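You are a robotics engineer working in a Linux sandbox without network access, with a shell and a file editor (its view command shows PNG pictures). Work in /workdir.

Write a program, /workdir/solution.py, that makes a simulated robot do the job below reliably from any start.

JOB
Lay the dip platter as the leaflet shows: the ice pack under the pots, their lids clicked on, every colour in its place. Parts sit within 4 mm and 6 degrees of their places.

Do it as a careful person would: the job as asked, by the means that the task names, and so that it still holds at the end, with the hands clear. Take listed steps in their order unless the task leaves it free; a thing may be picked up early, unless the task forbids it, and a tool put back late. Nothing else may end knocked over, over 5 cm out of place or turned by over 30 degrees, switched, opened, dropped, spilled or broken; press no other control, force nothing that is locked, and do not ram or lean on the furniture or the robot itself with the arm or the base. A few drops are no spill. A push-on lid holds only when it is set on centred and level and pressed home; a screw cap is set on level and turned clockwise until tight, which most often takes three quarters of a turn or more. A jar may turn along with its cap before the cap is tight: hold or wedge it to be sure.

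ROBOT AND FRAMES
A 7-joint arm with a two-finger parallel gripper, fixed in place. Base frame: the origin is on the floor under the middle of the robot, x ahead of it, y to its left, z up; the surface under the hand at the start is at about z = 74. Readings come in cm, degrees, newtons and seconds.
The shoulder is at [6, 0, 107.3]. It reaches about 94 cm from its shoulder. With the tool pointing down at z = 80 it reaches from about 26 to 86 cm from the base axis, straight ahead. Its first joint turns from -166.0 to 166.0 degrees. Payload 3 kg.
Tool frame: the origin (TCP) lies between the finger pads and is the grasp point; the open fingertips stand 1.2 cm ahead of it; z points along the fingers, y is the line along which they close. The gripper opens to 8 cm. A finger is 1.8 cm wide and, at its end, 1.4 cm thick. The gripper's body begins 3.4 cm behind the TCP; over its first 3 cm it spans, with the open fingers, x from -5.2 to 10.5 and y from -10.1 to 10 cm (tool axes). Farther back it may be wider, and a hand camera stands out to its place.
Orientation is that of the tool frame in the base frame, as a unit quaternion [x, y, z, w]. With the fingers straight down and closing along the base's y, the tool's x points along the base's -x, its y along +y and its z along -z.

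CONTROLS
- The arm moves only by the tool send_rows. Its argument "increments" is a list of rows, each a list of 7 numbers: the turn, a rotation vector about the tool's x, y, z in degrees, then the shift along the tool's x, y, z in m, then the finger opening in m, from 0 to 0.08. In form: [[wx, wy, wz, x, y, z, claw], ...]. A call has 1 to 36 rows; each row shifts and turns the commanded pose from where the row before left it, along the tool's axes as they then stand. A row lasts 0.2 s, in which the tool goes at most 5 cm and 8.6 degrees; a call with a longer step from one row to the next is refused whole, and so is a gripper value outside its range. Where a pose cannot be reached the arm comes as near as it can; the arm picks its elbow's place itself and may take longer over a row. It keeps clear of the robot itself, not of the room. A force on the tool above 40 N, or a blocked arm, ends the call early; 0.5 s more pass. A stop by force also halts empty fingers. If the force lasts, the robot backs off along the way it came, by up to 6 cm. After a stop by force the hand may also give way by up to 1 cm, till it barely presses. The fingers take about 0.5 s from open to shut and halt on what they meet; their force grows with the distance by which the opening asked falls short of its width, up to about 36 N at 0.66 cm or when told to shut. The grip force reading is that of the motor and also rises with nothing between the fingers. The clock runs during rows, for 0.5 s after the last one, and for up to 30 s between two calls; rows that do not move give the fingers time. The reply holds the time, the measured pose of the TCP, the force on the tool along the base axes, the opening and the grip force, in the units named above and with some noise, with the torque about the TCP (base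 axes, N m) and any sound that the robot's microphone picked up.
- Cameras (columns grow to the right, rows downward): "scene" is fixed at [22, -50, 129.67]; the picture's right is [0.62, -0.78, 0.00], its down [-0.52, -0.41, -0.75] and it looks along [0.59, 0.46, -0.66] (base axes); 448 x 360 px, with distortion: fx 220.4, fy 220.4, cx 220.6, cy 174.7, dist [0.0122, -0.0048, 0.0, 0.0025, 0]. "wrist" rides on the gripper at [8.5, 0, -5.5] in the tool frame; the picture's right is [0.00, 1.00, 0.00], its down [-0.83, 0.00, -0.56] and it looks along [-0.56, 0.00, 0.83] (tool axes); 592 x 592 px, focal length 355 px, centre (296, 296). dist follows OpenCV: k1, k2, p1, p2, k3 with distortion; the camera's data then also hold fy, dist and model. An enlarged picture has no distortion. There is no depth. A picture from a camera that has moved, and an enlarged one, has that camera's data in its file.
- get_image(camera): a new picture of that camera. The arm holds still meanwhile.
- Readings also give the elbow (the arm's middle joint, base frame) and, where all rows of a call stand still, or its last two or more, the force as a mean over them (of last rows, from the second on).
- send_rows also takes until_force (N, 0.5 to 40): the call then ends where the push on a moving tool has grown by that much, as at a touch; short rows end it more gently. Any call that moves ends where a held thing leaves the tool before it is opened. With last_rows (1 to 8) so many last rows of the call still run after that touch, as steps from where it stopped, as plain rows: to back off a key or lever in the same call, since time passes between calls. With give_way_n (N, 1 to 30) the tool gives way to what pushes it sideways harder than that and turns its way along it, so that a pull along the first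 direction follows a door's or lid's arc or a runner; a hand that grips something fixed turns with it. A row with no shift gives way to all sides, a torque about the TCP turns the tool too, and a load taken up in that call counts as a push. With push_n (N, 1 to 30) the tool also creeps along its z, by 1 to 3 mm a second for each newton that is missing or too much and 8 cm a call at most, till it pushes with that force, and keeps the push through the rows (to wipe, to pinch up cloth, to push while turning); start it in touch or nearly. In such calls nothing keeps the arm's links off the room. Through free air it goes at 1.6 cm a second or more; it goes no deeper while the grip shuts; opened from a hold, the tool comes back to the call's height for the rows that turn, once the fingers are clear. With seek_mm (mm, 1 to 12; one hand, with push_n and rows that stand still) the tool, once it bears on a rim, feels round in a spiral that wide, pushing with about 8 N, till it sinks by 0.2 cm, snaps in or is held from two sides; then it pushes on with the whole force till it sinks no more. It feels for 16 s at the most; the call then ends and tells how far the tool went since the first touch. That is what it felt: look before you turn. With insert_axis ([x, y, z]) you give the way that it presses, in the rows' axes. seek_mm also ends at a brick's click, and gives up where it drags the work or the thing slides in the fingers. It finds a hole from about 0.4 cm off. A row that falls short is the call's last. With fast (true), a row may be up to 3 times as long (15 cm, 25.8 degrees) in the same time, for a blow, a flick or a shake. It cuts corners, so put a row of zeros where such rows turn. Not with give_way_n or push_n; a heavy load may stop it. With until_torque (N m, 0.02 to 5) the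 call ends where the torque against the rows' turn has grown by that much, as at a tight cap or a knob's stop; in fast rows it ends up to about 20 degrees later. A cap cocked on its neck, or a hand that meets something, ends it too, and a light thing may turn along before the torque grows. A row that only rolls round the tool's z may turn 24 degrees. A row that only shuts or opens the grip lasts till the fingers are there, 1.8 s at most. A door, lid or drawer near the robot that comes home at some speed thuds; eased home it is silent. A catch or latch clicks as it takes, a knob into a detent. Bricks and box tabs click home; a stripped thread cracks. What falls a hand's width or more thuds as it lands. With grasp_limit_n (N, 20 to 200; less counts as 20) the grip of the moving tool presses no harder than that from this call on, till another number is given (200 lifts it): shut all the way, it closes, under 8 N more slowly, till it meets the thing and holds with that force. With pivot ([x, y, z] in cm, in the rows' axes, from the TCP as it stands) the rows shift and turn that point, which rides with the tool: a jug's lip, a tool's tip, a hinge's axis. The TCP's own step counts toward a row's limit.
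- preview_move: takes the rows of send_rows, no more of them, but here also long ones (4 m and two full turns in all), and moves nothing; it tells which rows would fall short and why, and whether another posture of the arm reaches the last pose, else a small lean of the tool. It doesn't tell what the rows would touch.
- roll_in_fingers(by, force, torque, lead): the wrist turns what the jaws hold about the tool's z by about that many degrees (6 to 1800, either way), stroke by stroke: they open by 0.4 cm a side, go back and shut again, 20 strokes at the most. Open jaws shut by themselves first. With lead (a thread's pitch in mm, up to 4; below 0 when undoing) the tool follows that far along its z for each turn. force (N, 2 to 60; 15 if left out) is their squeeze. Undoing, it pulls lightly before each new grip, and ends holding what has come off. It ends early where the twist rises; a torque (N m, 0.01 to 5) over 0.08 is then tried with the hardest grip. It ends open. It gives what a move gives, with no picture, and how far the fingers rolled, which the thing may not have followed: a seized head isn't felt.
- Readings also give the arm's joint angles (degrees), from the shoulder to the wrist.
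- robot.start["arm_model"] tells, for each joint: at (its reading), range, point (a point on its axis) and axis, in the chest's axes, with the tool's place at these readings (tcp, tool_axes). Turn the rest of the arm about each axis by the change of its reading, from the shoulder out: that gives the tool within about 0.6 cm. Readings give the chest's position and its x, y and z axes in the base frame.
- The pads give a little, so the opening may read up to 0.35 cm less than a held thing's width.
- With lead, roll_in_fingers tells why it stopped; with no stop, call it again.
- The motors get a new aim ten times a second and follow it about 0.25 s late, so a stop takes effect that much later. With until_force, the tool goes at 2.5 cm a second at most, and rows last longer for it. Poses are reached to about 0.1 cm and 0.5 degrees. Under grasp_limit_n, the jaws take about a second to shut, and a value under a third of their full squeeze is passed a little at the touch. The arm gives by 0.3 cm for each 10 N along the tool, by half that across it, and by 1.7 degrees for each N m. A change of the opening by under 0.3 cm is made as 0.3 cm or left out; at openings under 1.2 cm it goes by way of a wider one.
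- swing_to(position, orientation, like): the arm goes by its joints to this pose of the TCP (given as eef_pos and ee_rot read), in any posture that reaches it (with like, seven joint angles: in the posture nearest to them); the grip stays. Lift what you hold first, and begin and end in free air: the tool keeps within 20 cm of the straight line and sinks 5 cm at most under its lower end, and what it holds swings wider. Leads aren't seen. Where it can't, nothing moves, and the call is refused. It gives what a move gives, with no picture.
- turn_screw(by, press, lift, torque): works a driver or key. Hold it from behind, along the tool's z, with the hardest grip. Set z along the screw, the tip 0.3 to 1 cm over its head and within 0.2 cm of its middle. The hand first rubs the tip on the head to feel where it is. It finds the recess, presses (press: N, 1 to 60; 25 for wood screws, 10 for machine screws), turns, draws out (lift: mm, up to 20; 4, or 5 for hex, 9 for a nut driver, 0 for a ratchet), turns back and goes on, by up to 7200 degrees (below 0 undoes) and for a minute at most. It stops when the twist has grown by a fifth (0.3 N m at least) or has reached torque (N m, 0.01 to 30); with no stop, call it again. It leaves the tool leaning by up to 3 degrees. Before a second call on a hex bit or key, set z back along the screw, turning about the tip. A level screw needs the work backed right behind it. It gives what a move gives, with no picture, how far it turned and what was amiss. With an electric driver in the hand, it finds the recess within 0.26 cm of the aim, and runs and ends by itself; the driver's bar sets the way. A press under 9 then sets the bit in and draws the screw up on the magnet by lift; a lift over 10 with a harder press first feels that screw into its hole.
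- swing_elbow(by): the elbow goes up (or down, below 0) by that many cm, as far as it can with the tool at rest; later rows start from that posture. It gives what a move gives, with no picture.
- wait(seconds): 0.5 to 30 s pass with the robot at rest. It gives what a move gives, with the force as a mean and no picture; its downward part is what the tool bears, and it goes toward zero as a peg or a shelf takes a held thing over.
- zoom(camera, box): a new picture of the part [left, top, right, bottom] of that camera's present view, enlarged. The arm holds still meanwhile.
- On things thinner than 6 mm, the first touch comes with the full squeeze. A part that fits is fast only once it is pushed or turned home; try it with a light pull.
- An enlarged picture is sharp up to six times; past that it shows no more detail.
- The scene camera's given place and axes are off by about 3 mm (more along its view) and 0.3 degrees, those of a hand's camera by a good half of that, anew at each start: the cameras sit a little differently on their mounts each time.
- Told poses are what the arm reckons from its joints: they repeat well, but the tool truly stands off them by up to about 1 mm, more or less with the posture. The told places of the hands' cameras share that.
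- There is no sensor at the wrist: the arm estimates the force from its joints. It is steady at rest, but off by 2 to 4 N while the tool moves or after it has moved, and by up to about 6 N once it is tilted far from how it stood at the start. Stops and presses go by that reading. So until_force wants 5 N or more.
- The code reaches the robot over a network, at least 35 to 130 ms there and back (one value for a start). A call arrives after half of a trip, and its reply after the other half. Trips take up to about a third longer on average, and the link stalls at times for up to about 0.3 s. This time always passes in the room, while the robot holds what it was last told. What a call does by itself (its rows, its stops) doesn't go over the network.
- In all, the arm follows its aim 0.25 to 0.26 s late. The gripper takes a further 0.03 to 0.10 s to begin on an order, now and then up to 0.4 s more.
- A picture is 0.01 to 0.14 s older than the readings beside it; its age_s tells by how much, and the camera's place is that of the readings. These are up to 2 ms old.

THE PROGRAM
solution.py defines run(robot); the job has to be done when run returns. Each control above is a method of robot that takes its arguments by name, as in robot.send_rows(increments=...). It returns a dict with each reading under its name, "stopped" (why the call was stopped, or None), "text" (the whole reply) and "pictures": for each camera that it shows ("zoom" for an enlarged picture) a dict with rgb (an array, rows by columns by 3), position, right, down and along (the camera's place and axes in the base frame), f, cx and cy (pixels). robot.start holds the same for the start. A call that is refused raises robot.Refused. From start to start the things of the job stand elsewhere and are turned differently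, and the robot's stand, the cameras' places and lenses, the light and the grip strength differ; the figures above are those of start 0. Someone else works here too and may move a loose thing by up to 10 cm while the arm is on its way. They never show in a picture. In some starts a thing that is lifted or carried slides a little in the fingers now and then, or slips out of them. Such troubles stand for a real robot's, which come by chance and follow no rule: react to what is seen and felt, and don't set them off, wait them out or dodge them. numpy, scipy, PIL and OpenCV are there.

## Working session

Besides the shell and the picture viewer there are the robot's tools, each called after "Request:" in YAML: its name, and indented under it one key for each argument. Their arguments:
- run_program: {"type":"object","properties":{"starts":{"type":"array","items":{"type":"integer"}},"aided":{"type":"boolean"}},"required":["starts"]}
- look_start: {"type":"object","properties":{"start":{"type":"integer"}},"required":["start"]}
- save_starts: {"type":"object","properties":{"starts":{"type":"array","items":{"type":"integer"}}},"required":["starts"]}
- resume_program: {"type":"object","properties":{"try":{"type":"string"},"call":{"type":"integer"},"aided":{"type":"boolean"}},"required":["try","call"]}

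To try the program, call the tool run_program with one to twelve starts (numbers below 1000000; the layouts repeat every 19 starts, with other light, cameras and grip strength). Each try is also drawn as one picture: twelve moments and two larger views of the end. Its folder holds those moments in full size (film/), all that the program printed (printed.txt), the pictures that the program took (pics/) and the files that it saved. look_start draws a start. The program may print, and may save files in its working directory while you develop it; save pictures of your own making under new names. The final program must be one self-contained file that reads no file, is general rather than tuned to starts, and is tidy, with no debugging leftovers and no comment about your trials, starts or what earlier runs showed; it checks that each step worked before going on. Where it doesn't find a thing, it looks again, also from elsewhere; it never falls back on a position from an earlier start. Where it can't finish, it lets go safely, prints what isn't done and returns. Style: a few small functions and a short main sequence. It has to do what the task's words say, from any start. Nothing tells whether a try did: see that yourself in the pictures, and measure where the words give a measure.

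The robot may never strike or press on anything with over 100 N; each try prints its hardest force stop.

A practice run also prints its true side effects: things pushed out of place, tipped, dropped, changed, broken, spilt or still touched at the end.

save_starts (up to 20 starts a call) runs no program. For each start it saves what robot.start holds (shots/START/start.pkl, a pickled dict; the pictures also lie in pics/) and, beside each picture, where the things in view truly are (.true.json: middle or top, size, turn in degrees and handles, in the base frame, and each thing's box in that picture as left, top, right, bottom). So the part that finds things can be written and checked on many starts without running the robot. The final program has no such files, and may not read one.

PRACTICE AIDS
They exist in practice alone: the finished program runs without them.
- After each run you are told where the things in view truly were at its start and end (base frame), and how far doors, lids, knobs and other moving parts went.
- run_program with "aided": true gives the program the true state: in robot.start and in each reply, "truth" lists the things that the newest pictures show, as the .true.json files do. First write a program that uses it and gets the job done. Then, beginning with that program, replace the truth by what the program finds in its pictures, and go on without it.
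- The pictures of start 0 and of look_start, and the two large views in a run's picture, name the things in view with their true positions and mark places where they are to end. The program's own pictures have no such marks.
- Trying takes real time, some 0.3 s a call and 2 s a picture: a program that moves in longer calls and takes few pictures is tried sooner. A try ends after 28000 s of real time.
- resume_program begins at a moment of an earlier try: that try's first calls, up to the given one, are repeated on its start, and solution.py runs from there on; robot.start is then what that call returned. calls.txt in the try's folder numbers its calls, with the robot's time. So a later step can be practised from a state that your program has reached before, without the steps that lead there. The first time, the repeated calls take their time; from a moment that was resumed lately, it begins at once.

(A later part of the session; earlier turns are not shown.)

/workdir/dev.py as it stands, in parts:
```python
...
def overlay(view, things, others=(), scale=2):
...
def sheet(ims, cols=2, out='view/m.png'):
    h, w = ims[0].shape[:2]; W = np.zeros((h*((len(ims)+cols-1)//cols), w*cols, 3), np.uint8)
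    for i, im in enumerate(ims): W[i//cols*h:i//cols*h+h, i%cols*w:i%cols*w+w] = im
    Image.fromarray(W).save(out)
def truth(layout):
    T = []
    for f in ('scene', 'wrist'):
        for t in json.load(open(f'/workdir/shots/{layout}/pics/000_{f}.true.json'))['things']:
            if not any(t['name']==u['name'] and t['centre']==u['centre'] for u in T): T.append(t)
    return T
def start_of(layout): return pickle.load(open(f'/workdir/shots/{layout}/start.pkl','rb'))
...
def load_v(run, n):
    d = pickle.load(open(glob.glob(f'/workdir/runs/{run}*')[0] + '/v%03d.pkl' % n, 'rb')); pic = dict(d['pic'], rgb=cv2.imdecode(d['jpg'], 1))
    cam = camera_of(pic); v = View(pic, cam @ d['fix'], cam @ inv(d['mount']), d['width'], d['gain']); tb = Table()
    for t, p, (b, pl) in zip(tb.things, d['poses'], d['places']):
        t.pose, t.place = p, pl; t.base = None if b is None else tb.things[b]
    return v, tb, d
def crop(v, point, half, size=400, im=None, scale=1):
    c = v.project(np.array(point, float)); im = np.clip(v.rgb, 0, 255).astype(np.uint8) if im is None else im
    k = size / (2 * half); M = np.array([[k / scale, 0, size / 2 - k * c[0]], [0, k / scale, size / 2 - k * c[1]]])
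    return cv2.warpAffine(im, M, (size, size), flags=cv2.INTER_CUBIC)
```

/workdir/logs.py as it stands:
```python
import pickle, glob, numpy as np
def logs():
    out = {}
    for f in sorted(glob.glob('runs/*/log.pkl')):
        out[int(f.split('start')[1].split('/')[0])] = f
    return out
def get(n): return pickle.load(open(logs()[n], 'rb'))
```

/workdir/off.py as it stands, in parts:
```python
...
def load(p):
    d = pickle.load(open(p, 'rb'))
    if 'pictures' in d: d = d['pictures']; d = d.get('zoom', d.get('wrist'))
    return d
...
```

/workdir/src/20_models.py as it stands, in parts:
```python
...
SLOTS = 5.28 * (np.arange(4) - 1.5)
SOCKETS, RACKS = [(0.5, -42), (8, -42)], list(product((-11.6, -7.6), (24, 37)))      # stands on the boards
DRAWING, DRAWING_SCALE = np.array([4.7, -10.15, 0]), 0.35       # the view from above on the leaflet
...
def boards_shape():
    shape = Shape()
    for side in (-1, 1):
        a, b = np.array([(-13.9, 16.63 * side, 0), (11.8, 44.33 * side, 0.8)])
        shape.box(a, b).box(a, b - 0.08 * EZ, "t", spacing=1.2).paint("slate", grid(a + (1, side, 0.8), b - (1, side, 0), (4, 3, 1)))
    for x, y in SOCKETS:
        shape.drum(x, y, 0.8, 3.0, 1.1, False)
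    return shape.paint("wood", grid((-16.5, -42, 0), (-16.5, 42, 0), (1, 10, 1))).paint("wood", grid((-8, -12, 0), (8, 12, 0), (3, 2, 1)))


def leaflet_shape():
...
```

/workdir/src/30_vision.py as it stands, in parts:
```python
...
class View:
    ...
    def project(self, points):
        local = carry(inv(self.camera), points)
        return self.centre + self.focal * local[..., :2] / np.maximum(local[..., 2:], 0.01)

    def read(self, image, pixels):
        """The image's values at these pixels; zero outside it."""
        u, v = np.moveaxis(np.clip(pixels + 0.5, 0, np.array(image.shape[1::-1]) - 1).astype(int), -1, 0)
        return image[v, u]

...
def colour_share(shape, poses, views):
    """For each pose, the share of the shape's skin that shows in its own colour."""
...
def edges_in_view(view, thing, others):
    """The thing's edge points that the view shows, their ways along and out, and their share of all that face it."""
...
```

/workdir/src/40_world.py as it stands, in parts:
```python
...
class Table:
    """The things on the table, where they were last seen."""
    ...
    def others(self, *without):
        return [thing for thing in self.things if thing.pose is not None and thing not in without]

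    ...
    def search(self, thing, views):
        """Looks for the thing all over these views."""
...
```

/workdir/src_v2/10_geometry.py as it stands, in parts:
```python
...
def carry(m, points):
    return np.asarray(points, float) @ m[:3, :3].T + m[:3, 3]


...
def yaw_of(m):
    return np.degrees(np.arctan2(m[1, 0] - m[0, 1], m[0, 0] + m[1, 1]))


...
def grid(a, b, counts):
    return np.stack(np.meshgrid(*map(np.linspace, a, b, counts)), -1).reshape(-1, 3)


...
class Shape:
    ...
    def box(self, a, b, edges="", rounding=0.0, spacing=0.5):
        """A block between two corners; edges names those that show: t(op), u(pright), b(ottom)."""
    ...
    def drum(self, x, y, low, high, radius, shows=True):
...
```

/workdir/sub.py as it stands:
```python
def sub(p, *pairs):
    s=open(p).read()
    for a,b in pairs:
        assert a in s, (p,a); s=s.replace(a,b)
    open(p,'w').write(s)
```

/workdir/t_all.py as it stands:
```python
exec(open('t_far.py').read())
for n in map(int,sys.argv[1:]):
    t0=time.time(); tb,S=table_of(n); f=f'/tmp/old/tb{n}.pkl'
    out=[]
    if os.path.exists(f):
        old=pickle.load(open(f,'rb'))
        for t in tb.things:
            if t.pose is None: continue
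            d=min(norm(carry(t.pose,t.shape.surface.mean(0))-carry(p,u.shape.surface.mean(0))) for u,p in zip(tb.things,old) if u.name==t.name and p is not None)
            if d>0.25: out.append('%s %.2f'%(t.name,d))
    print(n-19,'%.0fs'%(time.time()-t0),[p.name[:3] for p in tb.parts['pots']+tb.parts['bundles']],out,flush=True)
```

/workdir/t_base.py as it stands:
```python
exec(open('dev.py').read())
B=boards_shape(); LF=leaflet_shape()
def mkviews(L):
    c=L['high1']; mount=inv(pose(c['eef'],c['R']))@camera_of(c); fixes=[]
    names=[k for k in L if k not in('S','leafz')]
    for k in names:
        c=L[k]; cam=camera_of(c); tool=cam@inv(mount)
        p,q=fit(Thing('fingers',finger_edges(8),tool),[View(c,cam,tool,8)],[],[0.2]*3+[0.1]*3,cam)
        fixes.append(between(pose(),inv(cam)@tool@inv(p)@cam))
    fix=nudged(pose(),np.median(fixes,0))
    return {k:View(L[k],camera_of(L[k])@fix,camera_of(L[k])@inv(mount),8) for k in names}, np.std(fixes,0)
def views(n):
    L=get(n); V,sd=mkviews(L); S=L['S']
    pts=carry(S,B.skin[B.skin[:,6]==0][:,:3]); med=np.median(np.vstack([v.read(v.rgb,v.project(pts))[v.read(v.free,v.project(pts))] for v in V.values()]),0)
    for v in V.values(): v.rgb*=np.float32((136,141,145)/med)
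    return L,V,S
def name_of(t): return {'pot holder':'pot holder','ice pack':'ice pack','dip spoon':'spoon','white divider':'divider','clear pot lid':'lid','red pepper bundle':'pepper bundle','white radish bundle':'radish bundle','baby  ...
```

```bash
cd /workdir && export OMP_NUM_THREADS=1 && cat /tmp/a1.txt | tail -3; cat > t_h.py <<'E'
exec(open('t_base.py').read())
_j=judged
def judged(*a):
    r=_j(*a); print('   ',a[0].name,'%.2f'%r[1],(inv(S)@r[0])[:3,3],r[0][:3,2]); return r
for n in (19,):
    L,V,S=views(n); tb=Table(); tb.boards.pose=S; vs=[V[k] for k in ('high1','left','plat','right','front')]
    old=pickle.load(open(f'/tmp/old/tb{n}.pkl','rb'))
    for t,p in zip(tb.things,old): print(t.name,(inv(S)@p)[:3,3],p[:3,2])
    for t in tb.things[1:5]: print(t.name,tb.search(t,vs))
E
python3 t_h.py
```

```text
8 50s ['red', 'blu', 'gre', 'cor', 'rad', 'pep', 'cuc', 'car'] []
MISSING pot holder
9 48s ['red', 'blu', 'gre', 'cor', 'rad', 'pep', 'cuc', 'car'] ['red pot 0.26']
boards [0. 0. 0.] [0. 0. 1.]
platter [-0.3   0.05 -0.03] [-0. -0.  1.]
leaflet [15.04 -0.52  0.21] [-0.87  0.02  0.5 ]
ice pack [-1.36 30.6   0.8 ] [-0. -0.  1.]
pot holder [ 7.4  30.61  1.85] [-0. -0.  1.]
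green pot [  7.7  -27.94   0.8 ] [0. 0. 1.]
blue pot [  7.78 -20.4    0.8 ] [0. 0. 1.]
red pot [ 11.25 -34.5    0.8 ] [ 0. -0.  1.]
lid [ -0.59 -27.92   0.8 ] [-0. -0.  1.]
lid [ -0.61 -35.35   0.8 ] [-0.  0.  1.]
lid [ -0.46 -20.43   0.6 ] [-0.02  0.02  1.  ]
spoon [  0.4  -41.86   0.8 ] [-0.  0.  1.]
spoon [  8.1  -41.94   1.6 ] [ 0.   -0.01  1.  ]
divider [-7.56 37.1   0.8 ] [-0.  0.  1.]
divider [-11.58  24.1    0.8 ] [-0. -0.  1.]
divider [-11.58  37.08   0.8 ] [0. 0. 1.]
divider [-7.56 24.11  0.8 ] [-0. -0.  1.]
carrot bundle [ -9.5  -30.42   0.79] [-0. -0.  1.]
cucumber bundle [-21.52 -37.31   0.  ] [0. 0. 1.]
pepper bundle [ -9.52 -24.9    0.8 ] [-0.  0.  1.]
radish bundle [ -9.39 -19.41   0.8 ] [ 0. -0.  1.]
corn bundle [-11.97 -41.08   0.8 ] [0. 0. 1.]
    platter 0.80 [-0.27  0.06 -0.07] [-0. -0.  1.]
    platter 0.79 [-0.31  0.06 -0.01] [-0. -0.  1.]
    platter 0.79 [-0.3   0.05 -0.02] [-0. -0.  1.]
platter True
    leaflet 0.75 [15.26 -0.43 -0.01] [-0.87  0.02  0.5 ]
    leaflet 0.75 [15.37 -0.4  -0.11] [-0.87  0.02  0.5 ]
    leaflet 0.71 [15.04 -0.53  0.22] [-0.87  0.02  0.5 ]
leaflet True
    ice pack 0.83 [-1.34 30.6   0.81] [-0.02 -0.01  1.  ]
    ice pack 0.78 [-1.31 30.61  0.78] [-0.03 -0.01  1.  ]
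    ice pack 0.81 [-1.35 30.59  0.85] [-0.02 -0.01  1.  ]
    ice pack 0.76 [-0.77 31.04 -0.26] [-0.09  0.03  1.  ]
    ice pack 0.77 [-1.03 30.49  0.2 ] [-0.06  0.05  1.  ]
    ice pack 0.83 [-1.34 30.59  0.83] [-0.02 -0.01  1.  ]
    ice pack 0.81 [-1.36 30.61  0.8 ] [-0. -0.  1.]
ice pack True
    pot holder 0.80 [ 7.4  30.61  1.86] [-0.01 -0.    1.  ]
    pot holder 0.80 [ 7.42 30.61  1.84] [-0.01 -0.    1.  ]
    pot holder 0.80 [ 7.42 30.65  1.82] [-0.01 -0.    1.  ]
    pot holder 0.71 [ 8.76 31.19 -0.53] [-0.32 -0.04  0.95]
    pot holder 0.61 [ 8.69 32.15  0.16] [-0.07 -0.02  1.  ]
    pot holder 0.80 [ 7.4  30.6   1.87] [-0.01 -0.    1.  ]
    pot holder 0.40 [ 8.11 31.83  0.8 ] [-0.  0.  1.]
pot holder False
```

```bash
cd /workdir && export OMP_NUM_THREADS=1 && cat > t_h.py <<'E'
exec(open('t_base.py').read())
L,V,S=views(19)
ims=[crop(V[k],carry(S,(7.4,30.6,2)),150,500) for k in ('left','plat','high1')]
print(list(V))
for t in truth(0):
    if 'holder' in t['name'] or 'spoon' in t['name']: print(t)
s=start_of(0)
ims.append(cv2.resize(s['pictures']['scene']['rgb'][60:260,100:300],(500,500),interpolation=cv2.INTER_CUBIC))
sheet(ims)
E
python3 t_h.py
```

```text
['high0', 'high1', 'high2', 'left', 'plat', 'leaf', 'right', 'front']
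{'name': 'pot holder', 'centre': [75.5, 36.0, 77.2], 'size': [26.1, 8.1, 2.8], 'yaw': -90.0, 'tilt': 0, 'foot_top_z': [75.8, 78.6], 'box': [126, 118, 174, 139]}
{'name': 'dip spoon', 'centre': [76.1, -36.5, 80.4], 'size': [2.4, 0.9, 11.2], 'yaw': -90.0, 'tilt': 0, 'foot_top_z': [74.8, 86.0], 'box': [288, 171, 298, 192]}
{'name': 'dip spoon', 'centre': [68.6, -36.5, 80.4], 'size': [2.4, 0.9, 11.2], 'yaw': -90.0, 'tilt': 0, 'foot_top_z': [74.8, 86.0], 'box': [277, 184, 288, 206]}
```

View /workdir/view/m.png

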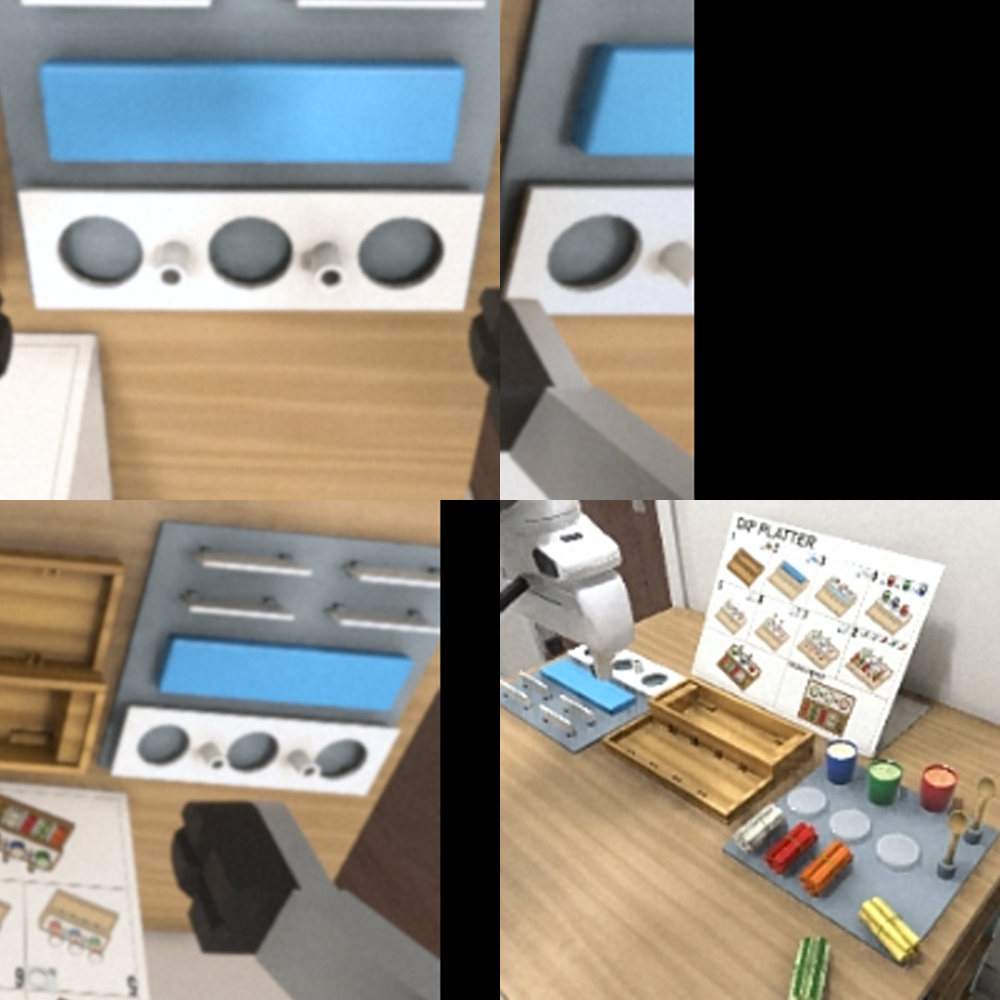

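```bash
cd /workdir && export OMP_NUM_THREADS=1 && grep -n "confirm divider" runs/020_start46/log.txt | head -4; cat > t_h.py <<'E'
exec(open('dev.py').read())
import re
ns=[int(l.split()[0]) for l in open('runs/020_start46/log.txt') if 'confirm divider' in l]
ims=[]
for n in range(6,100):
    try: v,tb,d=load_v('020_start46',n)
    except Exception as e: break
    P=carry(tb.boards.pose,(7.4,30.6,1)); px=v.project(P)
    if n>14 and (px>40).all() and (px<550).all() and carry(inv(v.camera),P)[2]>0: print(n,px); ims.append(np.clip(v.rgb,0,255).astype(np.uint8))
sheet(ims[:4])
for n in range(19,38):
    old=pickle.load(open(f'/tmp/old/tb{n}.pkl','rb')); print(n-19,[(inv(old[0])@old[k])[:3,3] for k in (4,)],yaw_of(inv(old[0])@old[4]).round(1))
E
python3 t_h.py
```

```text
186: 55 c359 t565 confirm divider True [0.82, 0.83, 0.84, 0.83, 0.83] [-7.61 37.08  0.8 ] ERR [-0.08  0.11 -0.04] yaw 0.1 tilt 0/0 
195: 58 c379 t592 confirm divider True [0.8, 0.82, 0.81, 0.8] [-4.64 -7.94  0.8 ] ERR [-0.01 -0.01 -0.04] yaw -0.1 tilt 0/0 off 0.08 0.3
199: 59 c383 t600 confirm divider True [0.83, 0.82, 0.81, 0.82, 0.82] [-11.65  37.05   0.8 ] ERR [-0.01  0.08 -0.04] yaw 0.1 tilt 0/0 
207: 62 c403 t627 confirm divider True [0.79, 0.78, 0.79, 0.77] [-4.42 -2.6   0.8 ] ERR [ 0.    0.03 -0.04] yaw 0.2 tilt 0/0 off 0.17 0.0
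15 [398.55 370.76]
20 [419.3  446.15]
21 [416.67 440.55]
24 [390.35 410.7 ]
25 [390.36 406.25]
36 [448.35 525.25]
37 [443.3  507.09]
40 [496.21 418.36]
41 [488.74 411.94]
44 [519.81 391.59]
45 [513.79 375.62]
96 [503.86 439.67]
0 [array([ 7.4 , 30.61,  1.85])] -179.9
1 [array([ 7.28, 30.7 ,  1.81])] 0.3
2 [array([ 7.38, 30.47,  1.9 ])] -179.8
3 [array([ 7.46, 30.38,  1.79])] 179.9
4 [array([ 7.45, 30.53,  1.78])] 179.9
5 [array([ 7.27, 30.65,  1.73])] -180.0
6 [array([ 7.39, 30.52,  1.79])] -180.0
7 [array([ 7.3 , 30.65,  1.81])] -179.8
8 [array([ 7.44, 30.5 ,  1.79])] -179.9
9 [array([ 7.51, 30.35,  1.72])] -0.1
10 [array([ 7.45, 30.56,  1.84])] 180.0
11 [array([ 7.43, 30.5 ,  1.81])] -0.1
12 [array([ 7.38, 30.57,  1.85])] 0.0
13 [array([ 7.38, 30.52,  1.75])] -180.0
14 [array([ 7.36, 30.58,  1.82])] -0.1
15 [array([ 7.48, 30.43,  1.84])] 179.8
16 [array([ 7.44, 30.49,  1.81])] 179.9
17 [array([ 7.3 , 30.53,  1.8 ])] 0.0
18 [array([ 7.39, 30.55,  1.83])] -180.0
```

View /workdir/view/m.png

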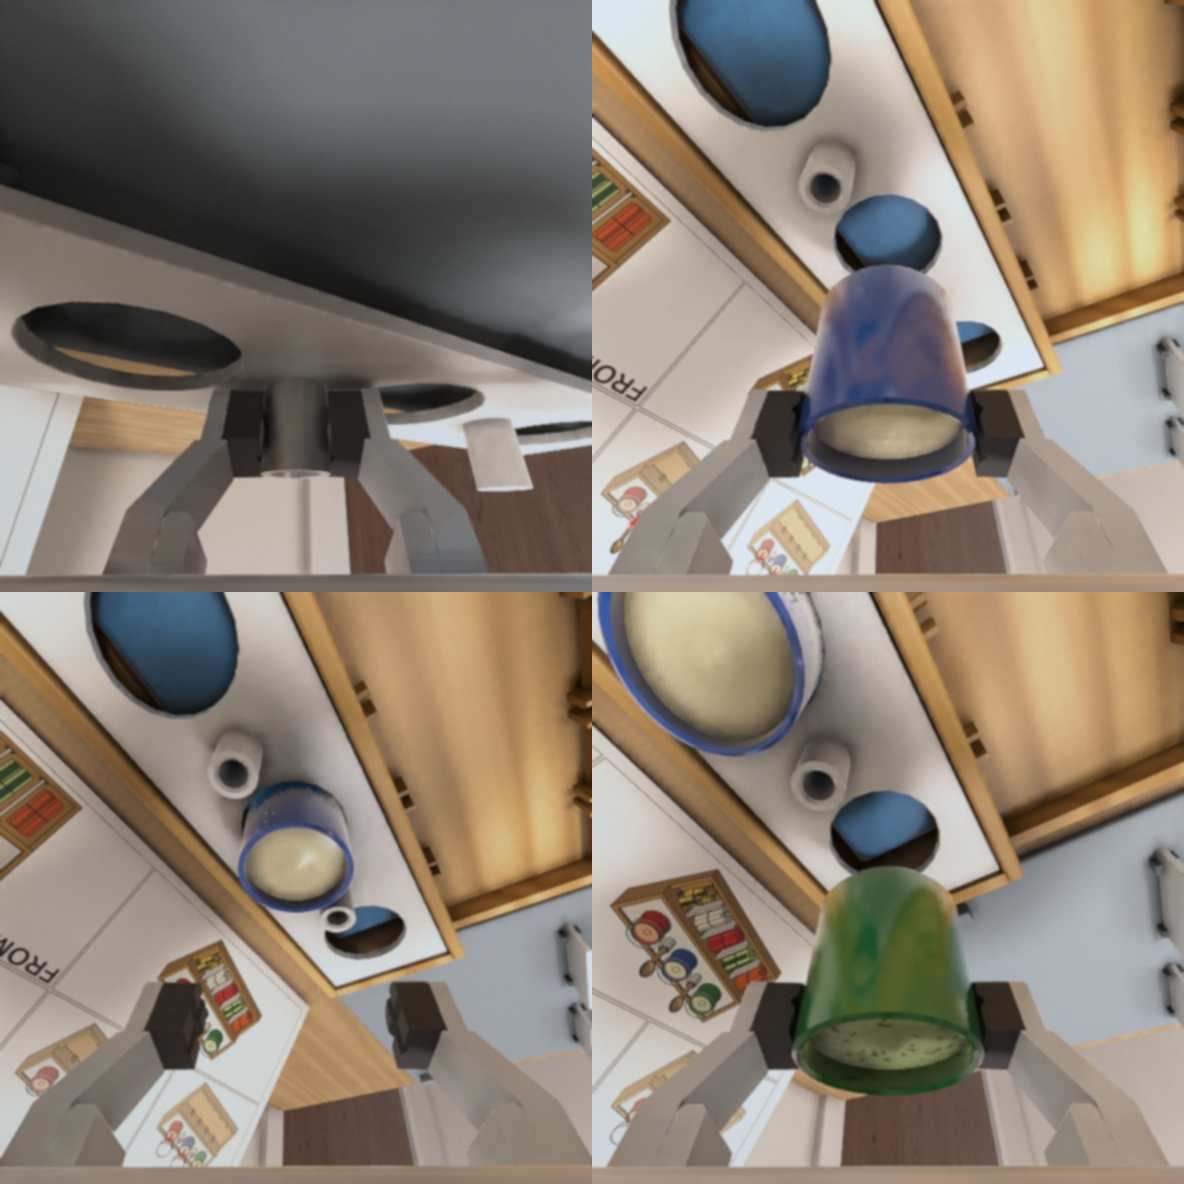

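```bash
cd /workdir && export OMP_NUM_THREADS=1 && cat > t_h.py <<'E'
exec(open('dev.py').read())
ims=[]
for run in ('020_start46','020_start40','020_start39'):
  for n in range(16,140):
    try: v,tb,d=load_v(run,n)
    except Exception as e: break
    S=tb.boards.pose
    P=carry(S,[(7.4,20,1),(7.4,41,1)]); px=v.project(P)
    if (px>10).all() and (px<570).all() and v.read(v.free,px).all() and (carry(inv(v.camera),P)[:,2]>0).all() and len(ims)<4:
        print(run,n,px)
        G=grid((13,45,1.8),(1,16,1.8),(480,1160,1)).reshape(1160,480,3).transpose(1,0,2)
        q=v.project(carry(S,G)).astype(np.float32)
        ims.append(cv2.remap(np.clip(v.rgb*1.3,0,255).astype(np.uint8),q,None,cv2.INTER_CUBIC))
sheet(ims[:3],1)
E
python3 t_h.py
```

```text
020_start46 40 [[441.35 373.86]
 [536.68 451.18]]
020_start46 41 [[434.61 365.99]
 [529.   446.12]]
020_start40 45 [[276.13 347.8 ]
 [282.12 461.39]]
```

View /workdir/view/m.png

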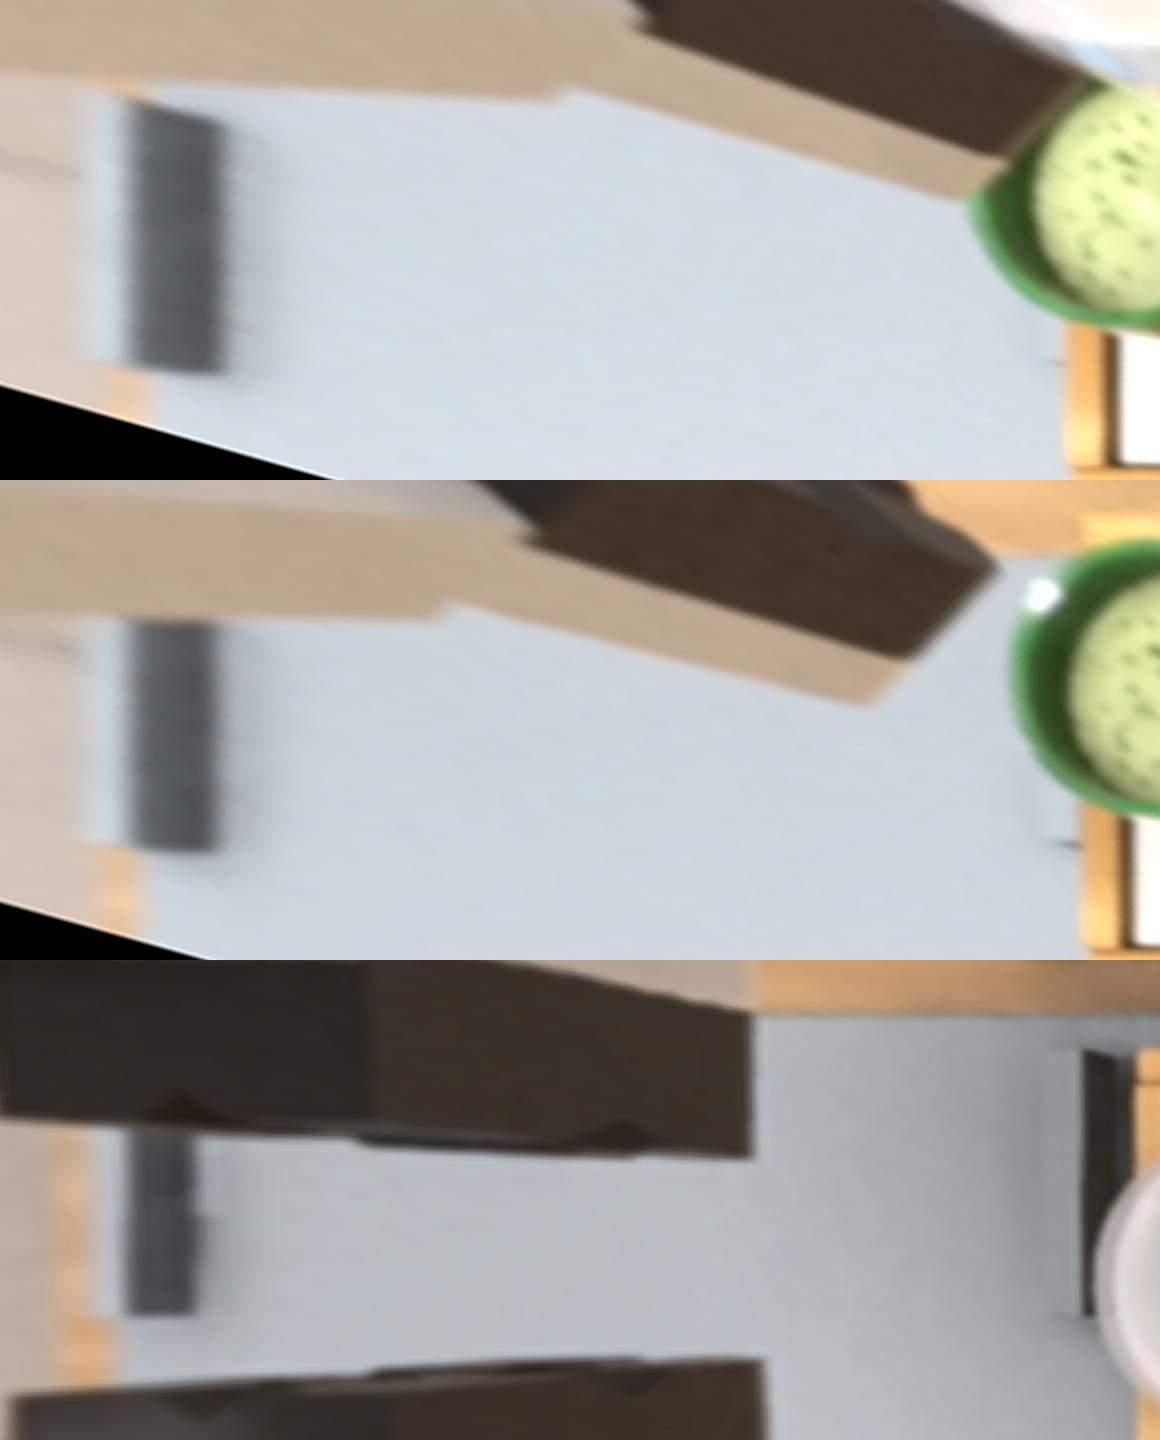

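```bash
cd /workdir && export OMP_NUM_THREADS=1 && python3 - <<'E'
exec(open('sub.py').read())
sub('src/20_models.py',('''        shape.drum(x, y, 0.8, 3.0, 1.1, False)
''','''        shape.drum(x, y, 0.8, 3.0, 1.1, False)
    for y in RAILS:
        shape.box((4.1, y - 0.5, 0.8), (10.8, y + 0.5, 1.8))
'''),('''SOCKETS, RACKS = [(0.5, -42), (8, -42)], list(product((-11.6, -7.6), (24, 37)))      # stands on the boards''',
'''SOCKETS, RACKS, RAILS = [(0.5, -42), (8, -42)], list(product((-11.6, -7.6), (24, 37))), (18.5, 42.4)    # stands on the boards'''))
E
rm -f /tmp/tb*.pkl
(python3 t_all.py 19 20 21 22 23 24 25 26 27 28 > /tmp/a1.txt 2>&1 &) ; timeout 570 python3 t_all.py 29 30 31 32 33 34 35 36 37 > /tmp/a2.txt 2>&1; sleep 45; cat /tmp/a1.txt /tmp/a2.txt | sed "s/\['red', 'blu', 'gre', 'cor', 'rad', 'pep', 'cuc', 'car'\]/ok/"
```

```text
0 61s ok ['green pot 0.27', 'red pot 1.05', 'spoon 38.22']
1 47s ok ['leaflet 0.26', 'red pot 0.27']
2 54s ok ['leaflet 0.32']
3 51s ok ['blue pot 0.25']
4 63s ok ['leaflet 0.32', 'blue pot 0.27', 'spoon 42.45']
5 59s ok ['leaflet 0.33', 'lid 0.30', 'spoon 42.10']
6 46s ok ['green pot 0.26']
7 47s ok ['leaflet 0.50', 'ice pack 1.63', 'blue pot 0.25', 'divider 0.61']
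8 55s ok ['blue pot 0.28']
10 58s ok ['leaflet 0.37']
11 56s ok ['leaflet 0.38', 'blue pot 0.26']
12 51s ok ['leaflet 0.31']
13 50s ok ['leaflet 0.32', 'green pot 0.27']
14 50s ok ['leaflet 0.29', 'green pot 0.27']
15 51s ok ['leaflet 0.29', 'blue pot 0.26']
16 51s ok ['leaflet 0.25', 'green pot 0.26', 'blue pot 0.27']
17 56s ok ['leaflet 0.31', 'radish bundle 99.12']
18 51s ok ['radish bundle 39.35']
```

```bash
cd /workdir && export OMP_NUM_THREADS=1 && cat > t_h.py <<'E'
exec(open('t_base.py').read())
_j=judged; J=[]
def judged(*a):
    r=_j(*a); J.append('   %s %.2f %s %s'%(a[0].name,r[1],(inv(S)@r[0])[:3,3],r[0][:3,2])); return r
for n,key in ((19,'spoon'),(23,'spoon'),(36,'radish'),(37,'radish'),(26,'ice'),(19,'red pot')):
    L,V,S=views(n); tb=Table(); tb.boards.pose=S; vs=[V[k] for k in ('high1','left','plat','right','front')]
    old=pickle.load(open(f'/tmp/old/tb{n}.pkl','rb')); new=pickle.load(open(f'/tmp/tb{n}.pkl','rb'))
    print('==',n-19)
    for t,p,q in zip(tb.things,old,new):
        if key in t.name: print(t.name,'old',(inv(S)@p)[:3,3],p[:3,2],'new',(inv(S)@q)[:3,3],q[:3,2])
    print('  true',[(carry(inv(S),t['centre']),t['tilt']) for t in truth(n-19) if key in name_of(t)])
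E
python3 t_h.py
```

```text
== 0
spoon old [  0.4  -41.86   0.8 ] [-0.  0.  1.] new [  0.41 -41.87   0.8 ] [-0. -0.  1.]
spoon old [  8.1  -41.94   1.6 ] [ 0.   -0.01  1.  ] new [13.54 -9.73  1.01] [ 0.08  1.   -0.04]
  true [(array([  8. , -42. ,   6.4]), 0), (array([  0.5, -42. ,   6.4]), 0)]
== 4
spoon old [  0.45 -41.94   0.8 ] [-0.  0.  1.] new [  0.46 -41.94   0.8 ] [-0.  0.  1.]
spoon old [  7.98 -41.98   0.8 ] [-0.  0.  1.] new [10.23 -4.49  3.74] [ 0.26  0.92 -0.3 ]
  true [(array([  8. , -42. ,   6.4]), 0), (array([  0.5, -42. ,   6.4]), 0)]
== 17
radish bundle old [-14.33  48.34  -0.16] [-0.01  0.09  1.  ] new [-35.69 -48.29  -0.  ] [-0. -0.  1.]
  true [(array([ -9.4, -19.5,   2.5]), 0)]
== 18
radish bundle old [-35.92 -48.47   0.  ] [-0. -0.  1.] new [ -9.36 -19.44   0.79] [-0.  0.  1.]
  true [(array([ -9.4, -19.5,   2.5]), 0)]
== 7
ice pack old [-1.5 30.6  0.8] [-0. -0.  1.] new [-1.51 28.97  0.8 ] [-0.  0.  1.]
  true [(array([-1.4, 30.5,  1.7]), 0)]
== 0
red pot old [ 11.25 -34.5    0.8 ] [ 0. -0.  1.] new [ 11.95 -34.7    0.  ] [0. 0. 1.]
  true [(array([ 11.4, -34.6,   3.4]), 0)]
```

```bash
cd /workdir && export OMP_NUM_THREADS=1 && cat > t_h.py <<'E'
exec(open('t_base.py').read())
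_j=judged; J=[]
def judged(*a):
    r=_j(*a); J.append('   %s %.2f col %.2f %s %s'%(a[0].name,r[1],colour_share(a[0].shape,r[0][None],a[2])[0],(inv(S)@r[0])[:3,3],r[0][:3,2])); return r
ims=[]
for n,key in ((19,'spoon'),(23,'spoon'),(36,'radish'),(26,'ice')):
    L,V,S=views(n); tb=Table(); tb.boards.pose=S; vs=[V[k] for k in ('high1','left','plat','right','front')]
    new=pickle.load(open(f'/tmp/tb{n}.pkl','rb'))
    k=max(i for i,t in enumerate(tb.things) if key in t.name)
    for t,q in zip(tb.things[:k],new): t.pose=q
    print('==',n-19); J.clear(); t=tb.things[k]; tb.search(t,vs); print('\n'.join(J))
    t.pose=new[k]
    v=max(vs,key=lambda v:len(edges_in_view(v,t,[v.hand]+tb.others(t))[0]))
    ims.append(crop(v,carry(t.pose,t.shape.surface.mean(0)),150,600,overlay(v,[t],tb.others(t)),2))
sheet(ims)
E
python3 t_h.py
```

```text
== 0
   spoon 0.55 col 0.88 [  8.79 -42.3    0.73] [-0.09  0.04  0.99]
   spoon 0.58 col 0.88 [  8.63 -42.19   1.18] [-0.12  0.05  0.99]
   spoon 0.59 col 0.88 [  8.54 -42.15   1.33] [-0.12  0.05  0.99]
   spoon 0.59 col 0.88 [  8.38 -42.1    1.32] [-0.1   0.05  0.99]
   spoon 0.58 col 0.89 [  8.49 -42.15   0.64] [-0.05  0.02  1.  ]
   spoon 0.46 col 0.94 [-8.56 -5.59 -0.53] [-0.35 -0.33  0.87]
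   spoon 0.37 col 0.94 [-9.27 -5.45  0.15] [-0.3  -0.32  0.9 ]
   spoon 0.40 col 0.94 [-9.1  -9.23  0.41] [-0.36 -0.07  0.93]
   spoon 0.43 col 0.94 [-8.75 -8.48 -0.26] [-0.36  0.06  0.93]
   spoon 0.46 col 0.94 [-8.7  -6.84 -0.34] [-0.37 -0.04  0.93]
   spoon 0.24 col 0.00 [14.62  6.05  0.42] [ 0.12 -0.99 -0.08]
   spoon 0.46 col 0.86 [13.72  5.29  0.54] [ 0.21 -0.97 -0.07]
   spoon 0.17 col 0.00 [13.75 -2.23  0.59] [ 0.29 -0.96 -0.04]
   spoon 0.00 col 0.93 [13.99  2.55  0.01] [ 0.23 -0.96 -0.13]
   spoon 0.53 col 0.94 [14.68 -6.   -0.84] [0.03 1.   0.08]
   spoon 0.71 col 0.94 [ 9.78 -0.22  5.38] [ 0.07 -0.99 -0.08]
   spoon 0.41 col 0.94 [13.81  8.15  0.18] [-0.1  -0.99  0.12]
   spoon 0.42 col 0.94 [13.12 -6.2   1.61] [-0.01  1.   -0.04]
   spoon 0.54 col 0.94 [ 13.66 -11.49   0.98] [-0.12  0.99  0.11]
   spoon 0.00 col 0.95 [12.22  6.42  0.83] [ 0.13 -0.99 -0.09]
   spoon 0.68 col 0.83 [ 9.82 -0.17  5.37] [ 0.07 -0.99 -0.09]
== 4
   spoon 0.63 col 0.84 [  8.55 -42.29   1.38] [-0.11  0.06  0.99]
   spoon 0.59 col 0.84 [  8.96 -42.42   1.25] [-0.16  0.07  0.98]
   spoon 0.62 col 0.84 [  8.64 -42.32   1.05] [-0.09  0.04  1.  ]
   spoon 0.62 col 0.84 [  8.53 -42.32   1.38] [-0.1   0.07  0.99]
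   spoon 0.61 col 0.84 [  8.52 -42.21   0.37] [-0.03  0.    1.  ]
   spoon 0.49 col 0.92 [-9.14 -5.01 -0.26] [-0.09  0.57  0.82]
   spoon 0.41 col 0.82 [-8.82 -7.48  0.03] [-0.32 -0.04  0.95]
   spoon 0.48 col 0.92 [-9.78 -3.36 -0.64] [-0.01  0.74  0.67]
   spoon 0.42 col 0.92 [-10.63  -3.63   0.82] [-0.    0.44  0.9 ]
   spoon 0.44 col 0.92 [-9.07 -1.86 -0.65] [-0.17  0.45  0.88]
   spoon 0.00 col 0.94 [12.59  8.44  0.7 ] [ 0.23 -0.95 -0.2 ]
   spoon 0.54 col 0.95 [12.95  4.5   0.47] [ 0.24 -0.93 -0.26]
   spoon 0.48 col 0.92 [13.16 -2.59 -0.17] [-0.03  0.98  0.18]
   spoon 0.68 col 0.94 [12.8   2.32 -0.13] [-0.14 -0.96  0.24]
   spoon 0.68 col 0.95 [12.78  4.93  1.14] [ 0.22 -0.94 -0.27]
   spoon 0.58 col 0.94 [10.58  3.18  3.34] [ 0.21 -0.94 -0.28]
== 17
   radish bundle 0.42 col 0.83 [-14.37  48.72   0.46] [ 0.02 -0.05  1.  ]
   radish bundle 0.46 col 0.83 [-35.52 -48.44  -0.56] [-0.14 -0.05  0.99]
   radish bundle 0.40 col 0.83 [-18.01  48.34   0.66] [ 0.04 -0.15  0.99]
   radish bundle 0.41 col 0.83 [-14.45  48.76  -0.22] [ 0.03 -0.11  0.99]
   radish bundle 0.31 col 0.83 [-37.91 -48.13   0.15] [-0.25 -0.06  0.97]
   radish bundle 0.39 col 0.83 [-35.2  -48.04   0.19] [-0.13 -0.05  0.99]
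   radish bundle 0.39 col 0.83 [-35.7  -48.31  -0.  ] [-0. -0.  1.]
== 7
   ice pack 0.86 col 0.91 [-1.47 30.6   0.72] [-0.02 -0.01  1.  ]
   ice pack 0.80 col 0.91 [-0.92 31.04 -0.34] [-0.08  0.03  1.  ]
   ice pack 0.81 col 0.91 [-1.48 30.6   0.76] [-0.02 -0.01  1.  ]
   ice pack 0.84 col 0.91 [-1.03 30.42 -0.15] [-0.05  0.08  1.  ]
   ice pack 0.84 col 0.91 [-1.46 30.6   0.71] [-0.02 -0.01  1.  ]
   ice pack 0.80 col 0.91 [-1.48 30.59  0.77] [-0.02 -0.01  1.  ]
   ice pack 0.78 col 0.91 [-1.51 30.6   0.8 ] [-0. -0.  1.]
```

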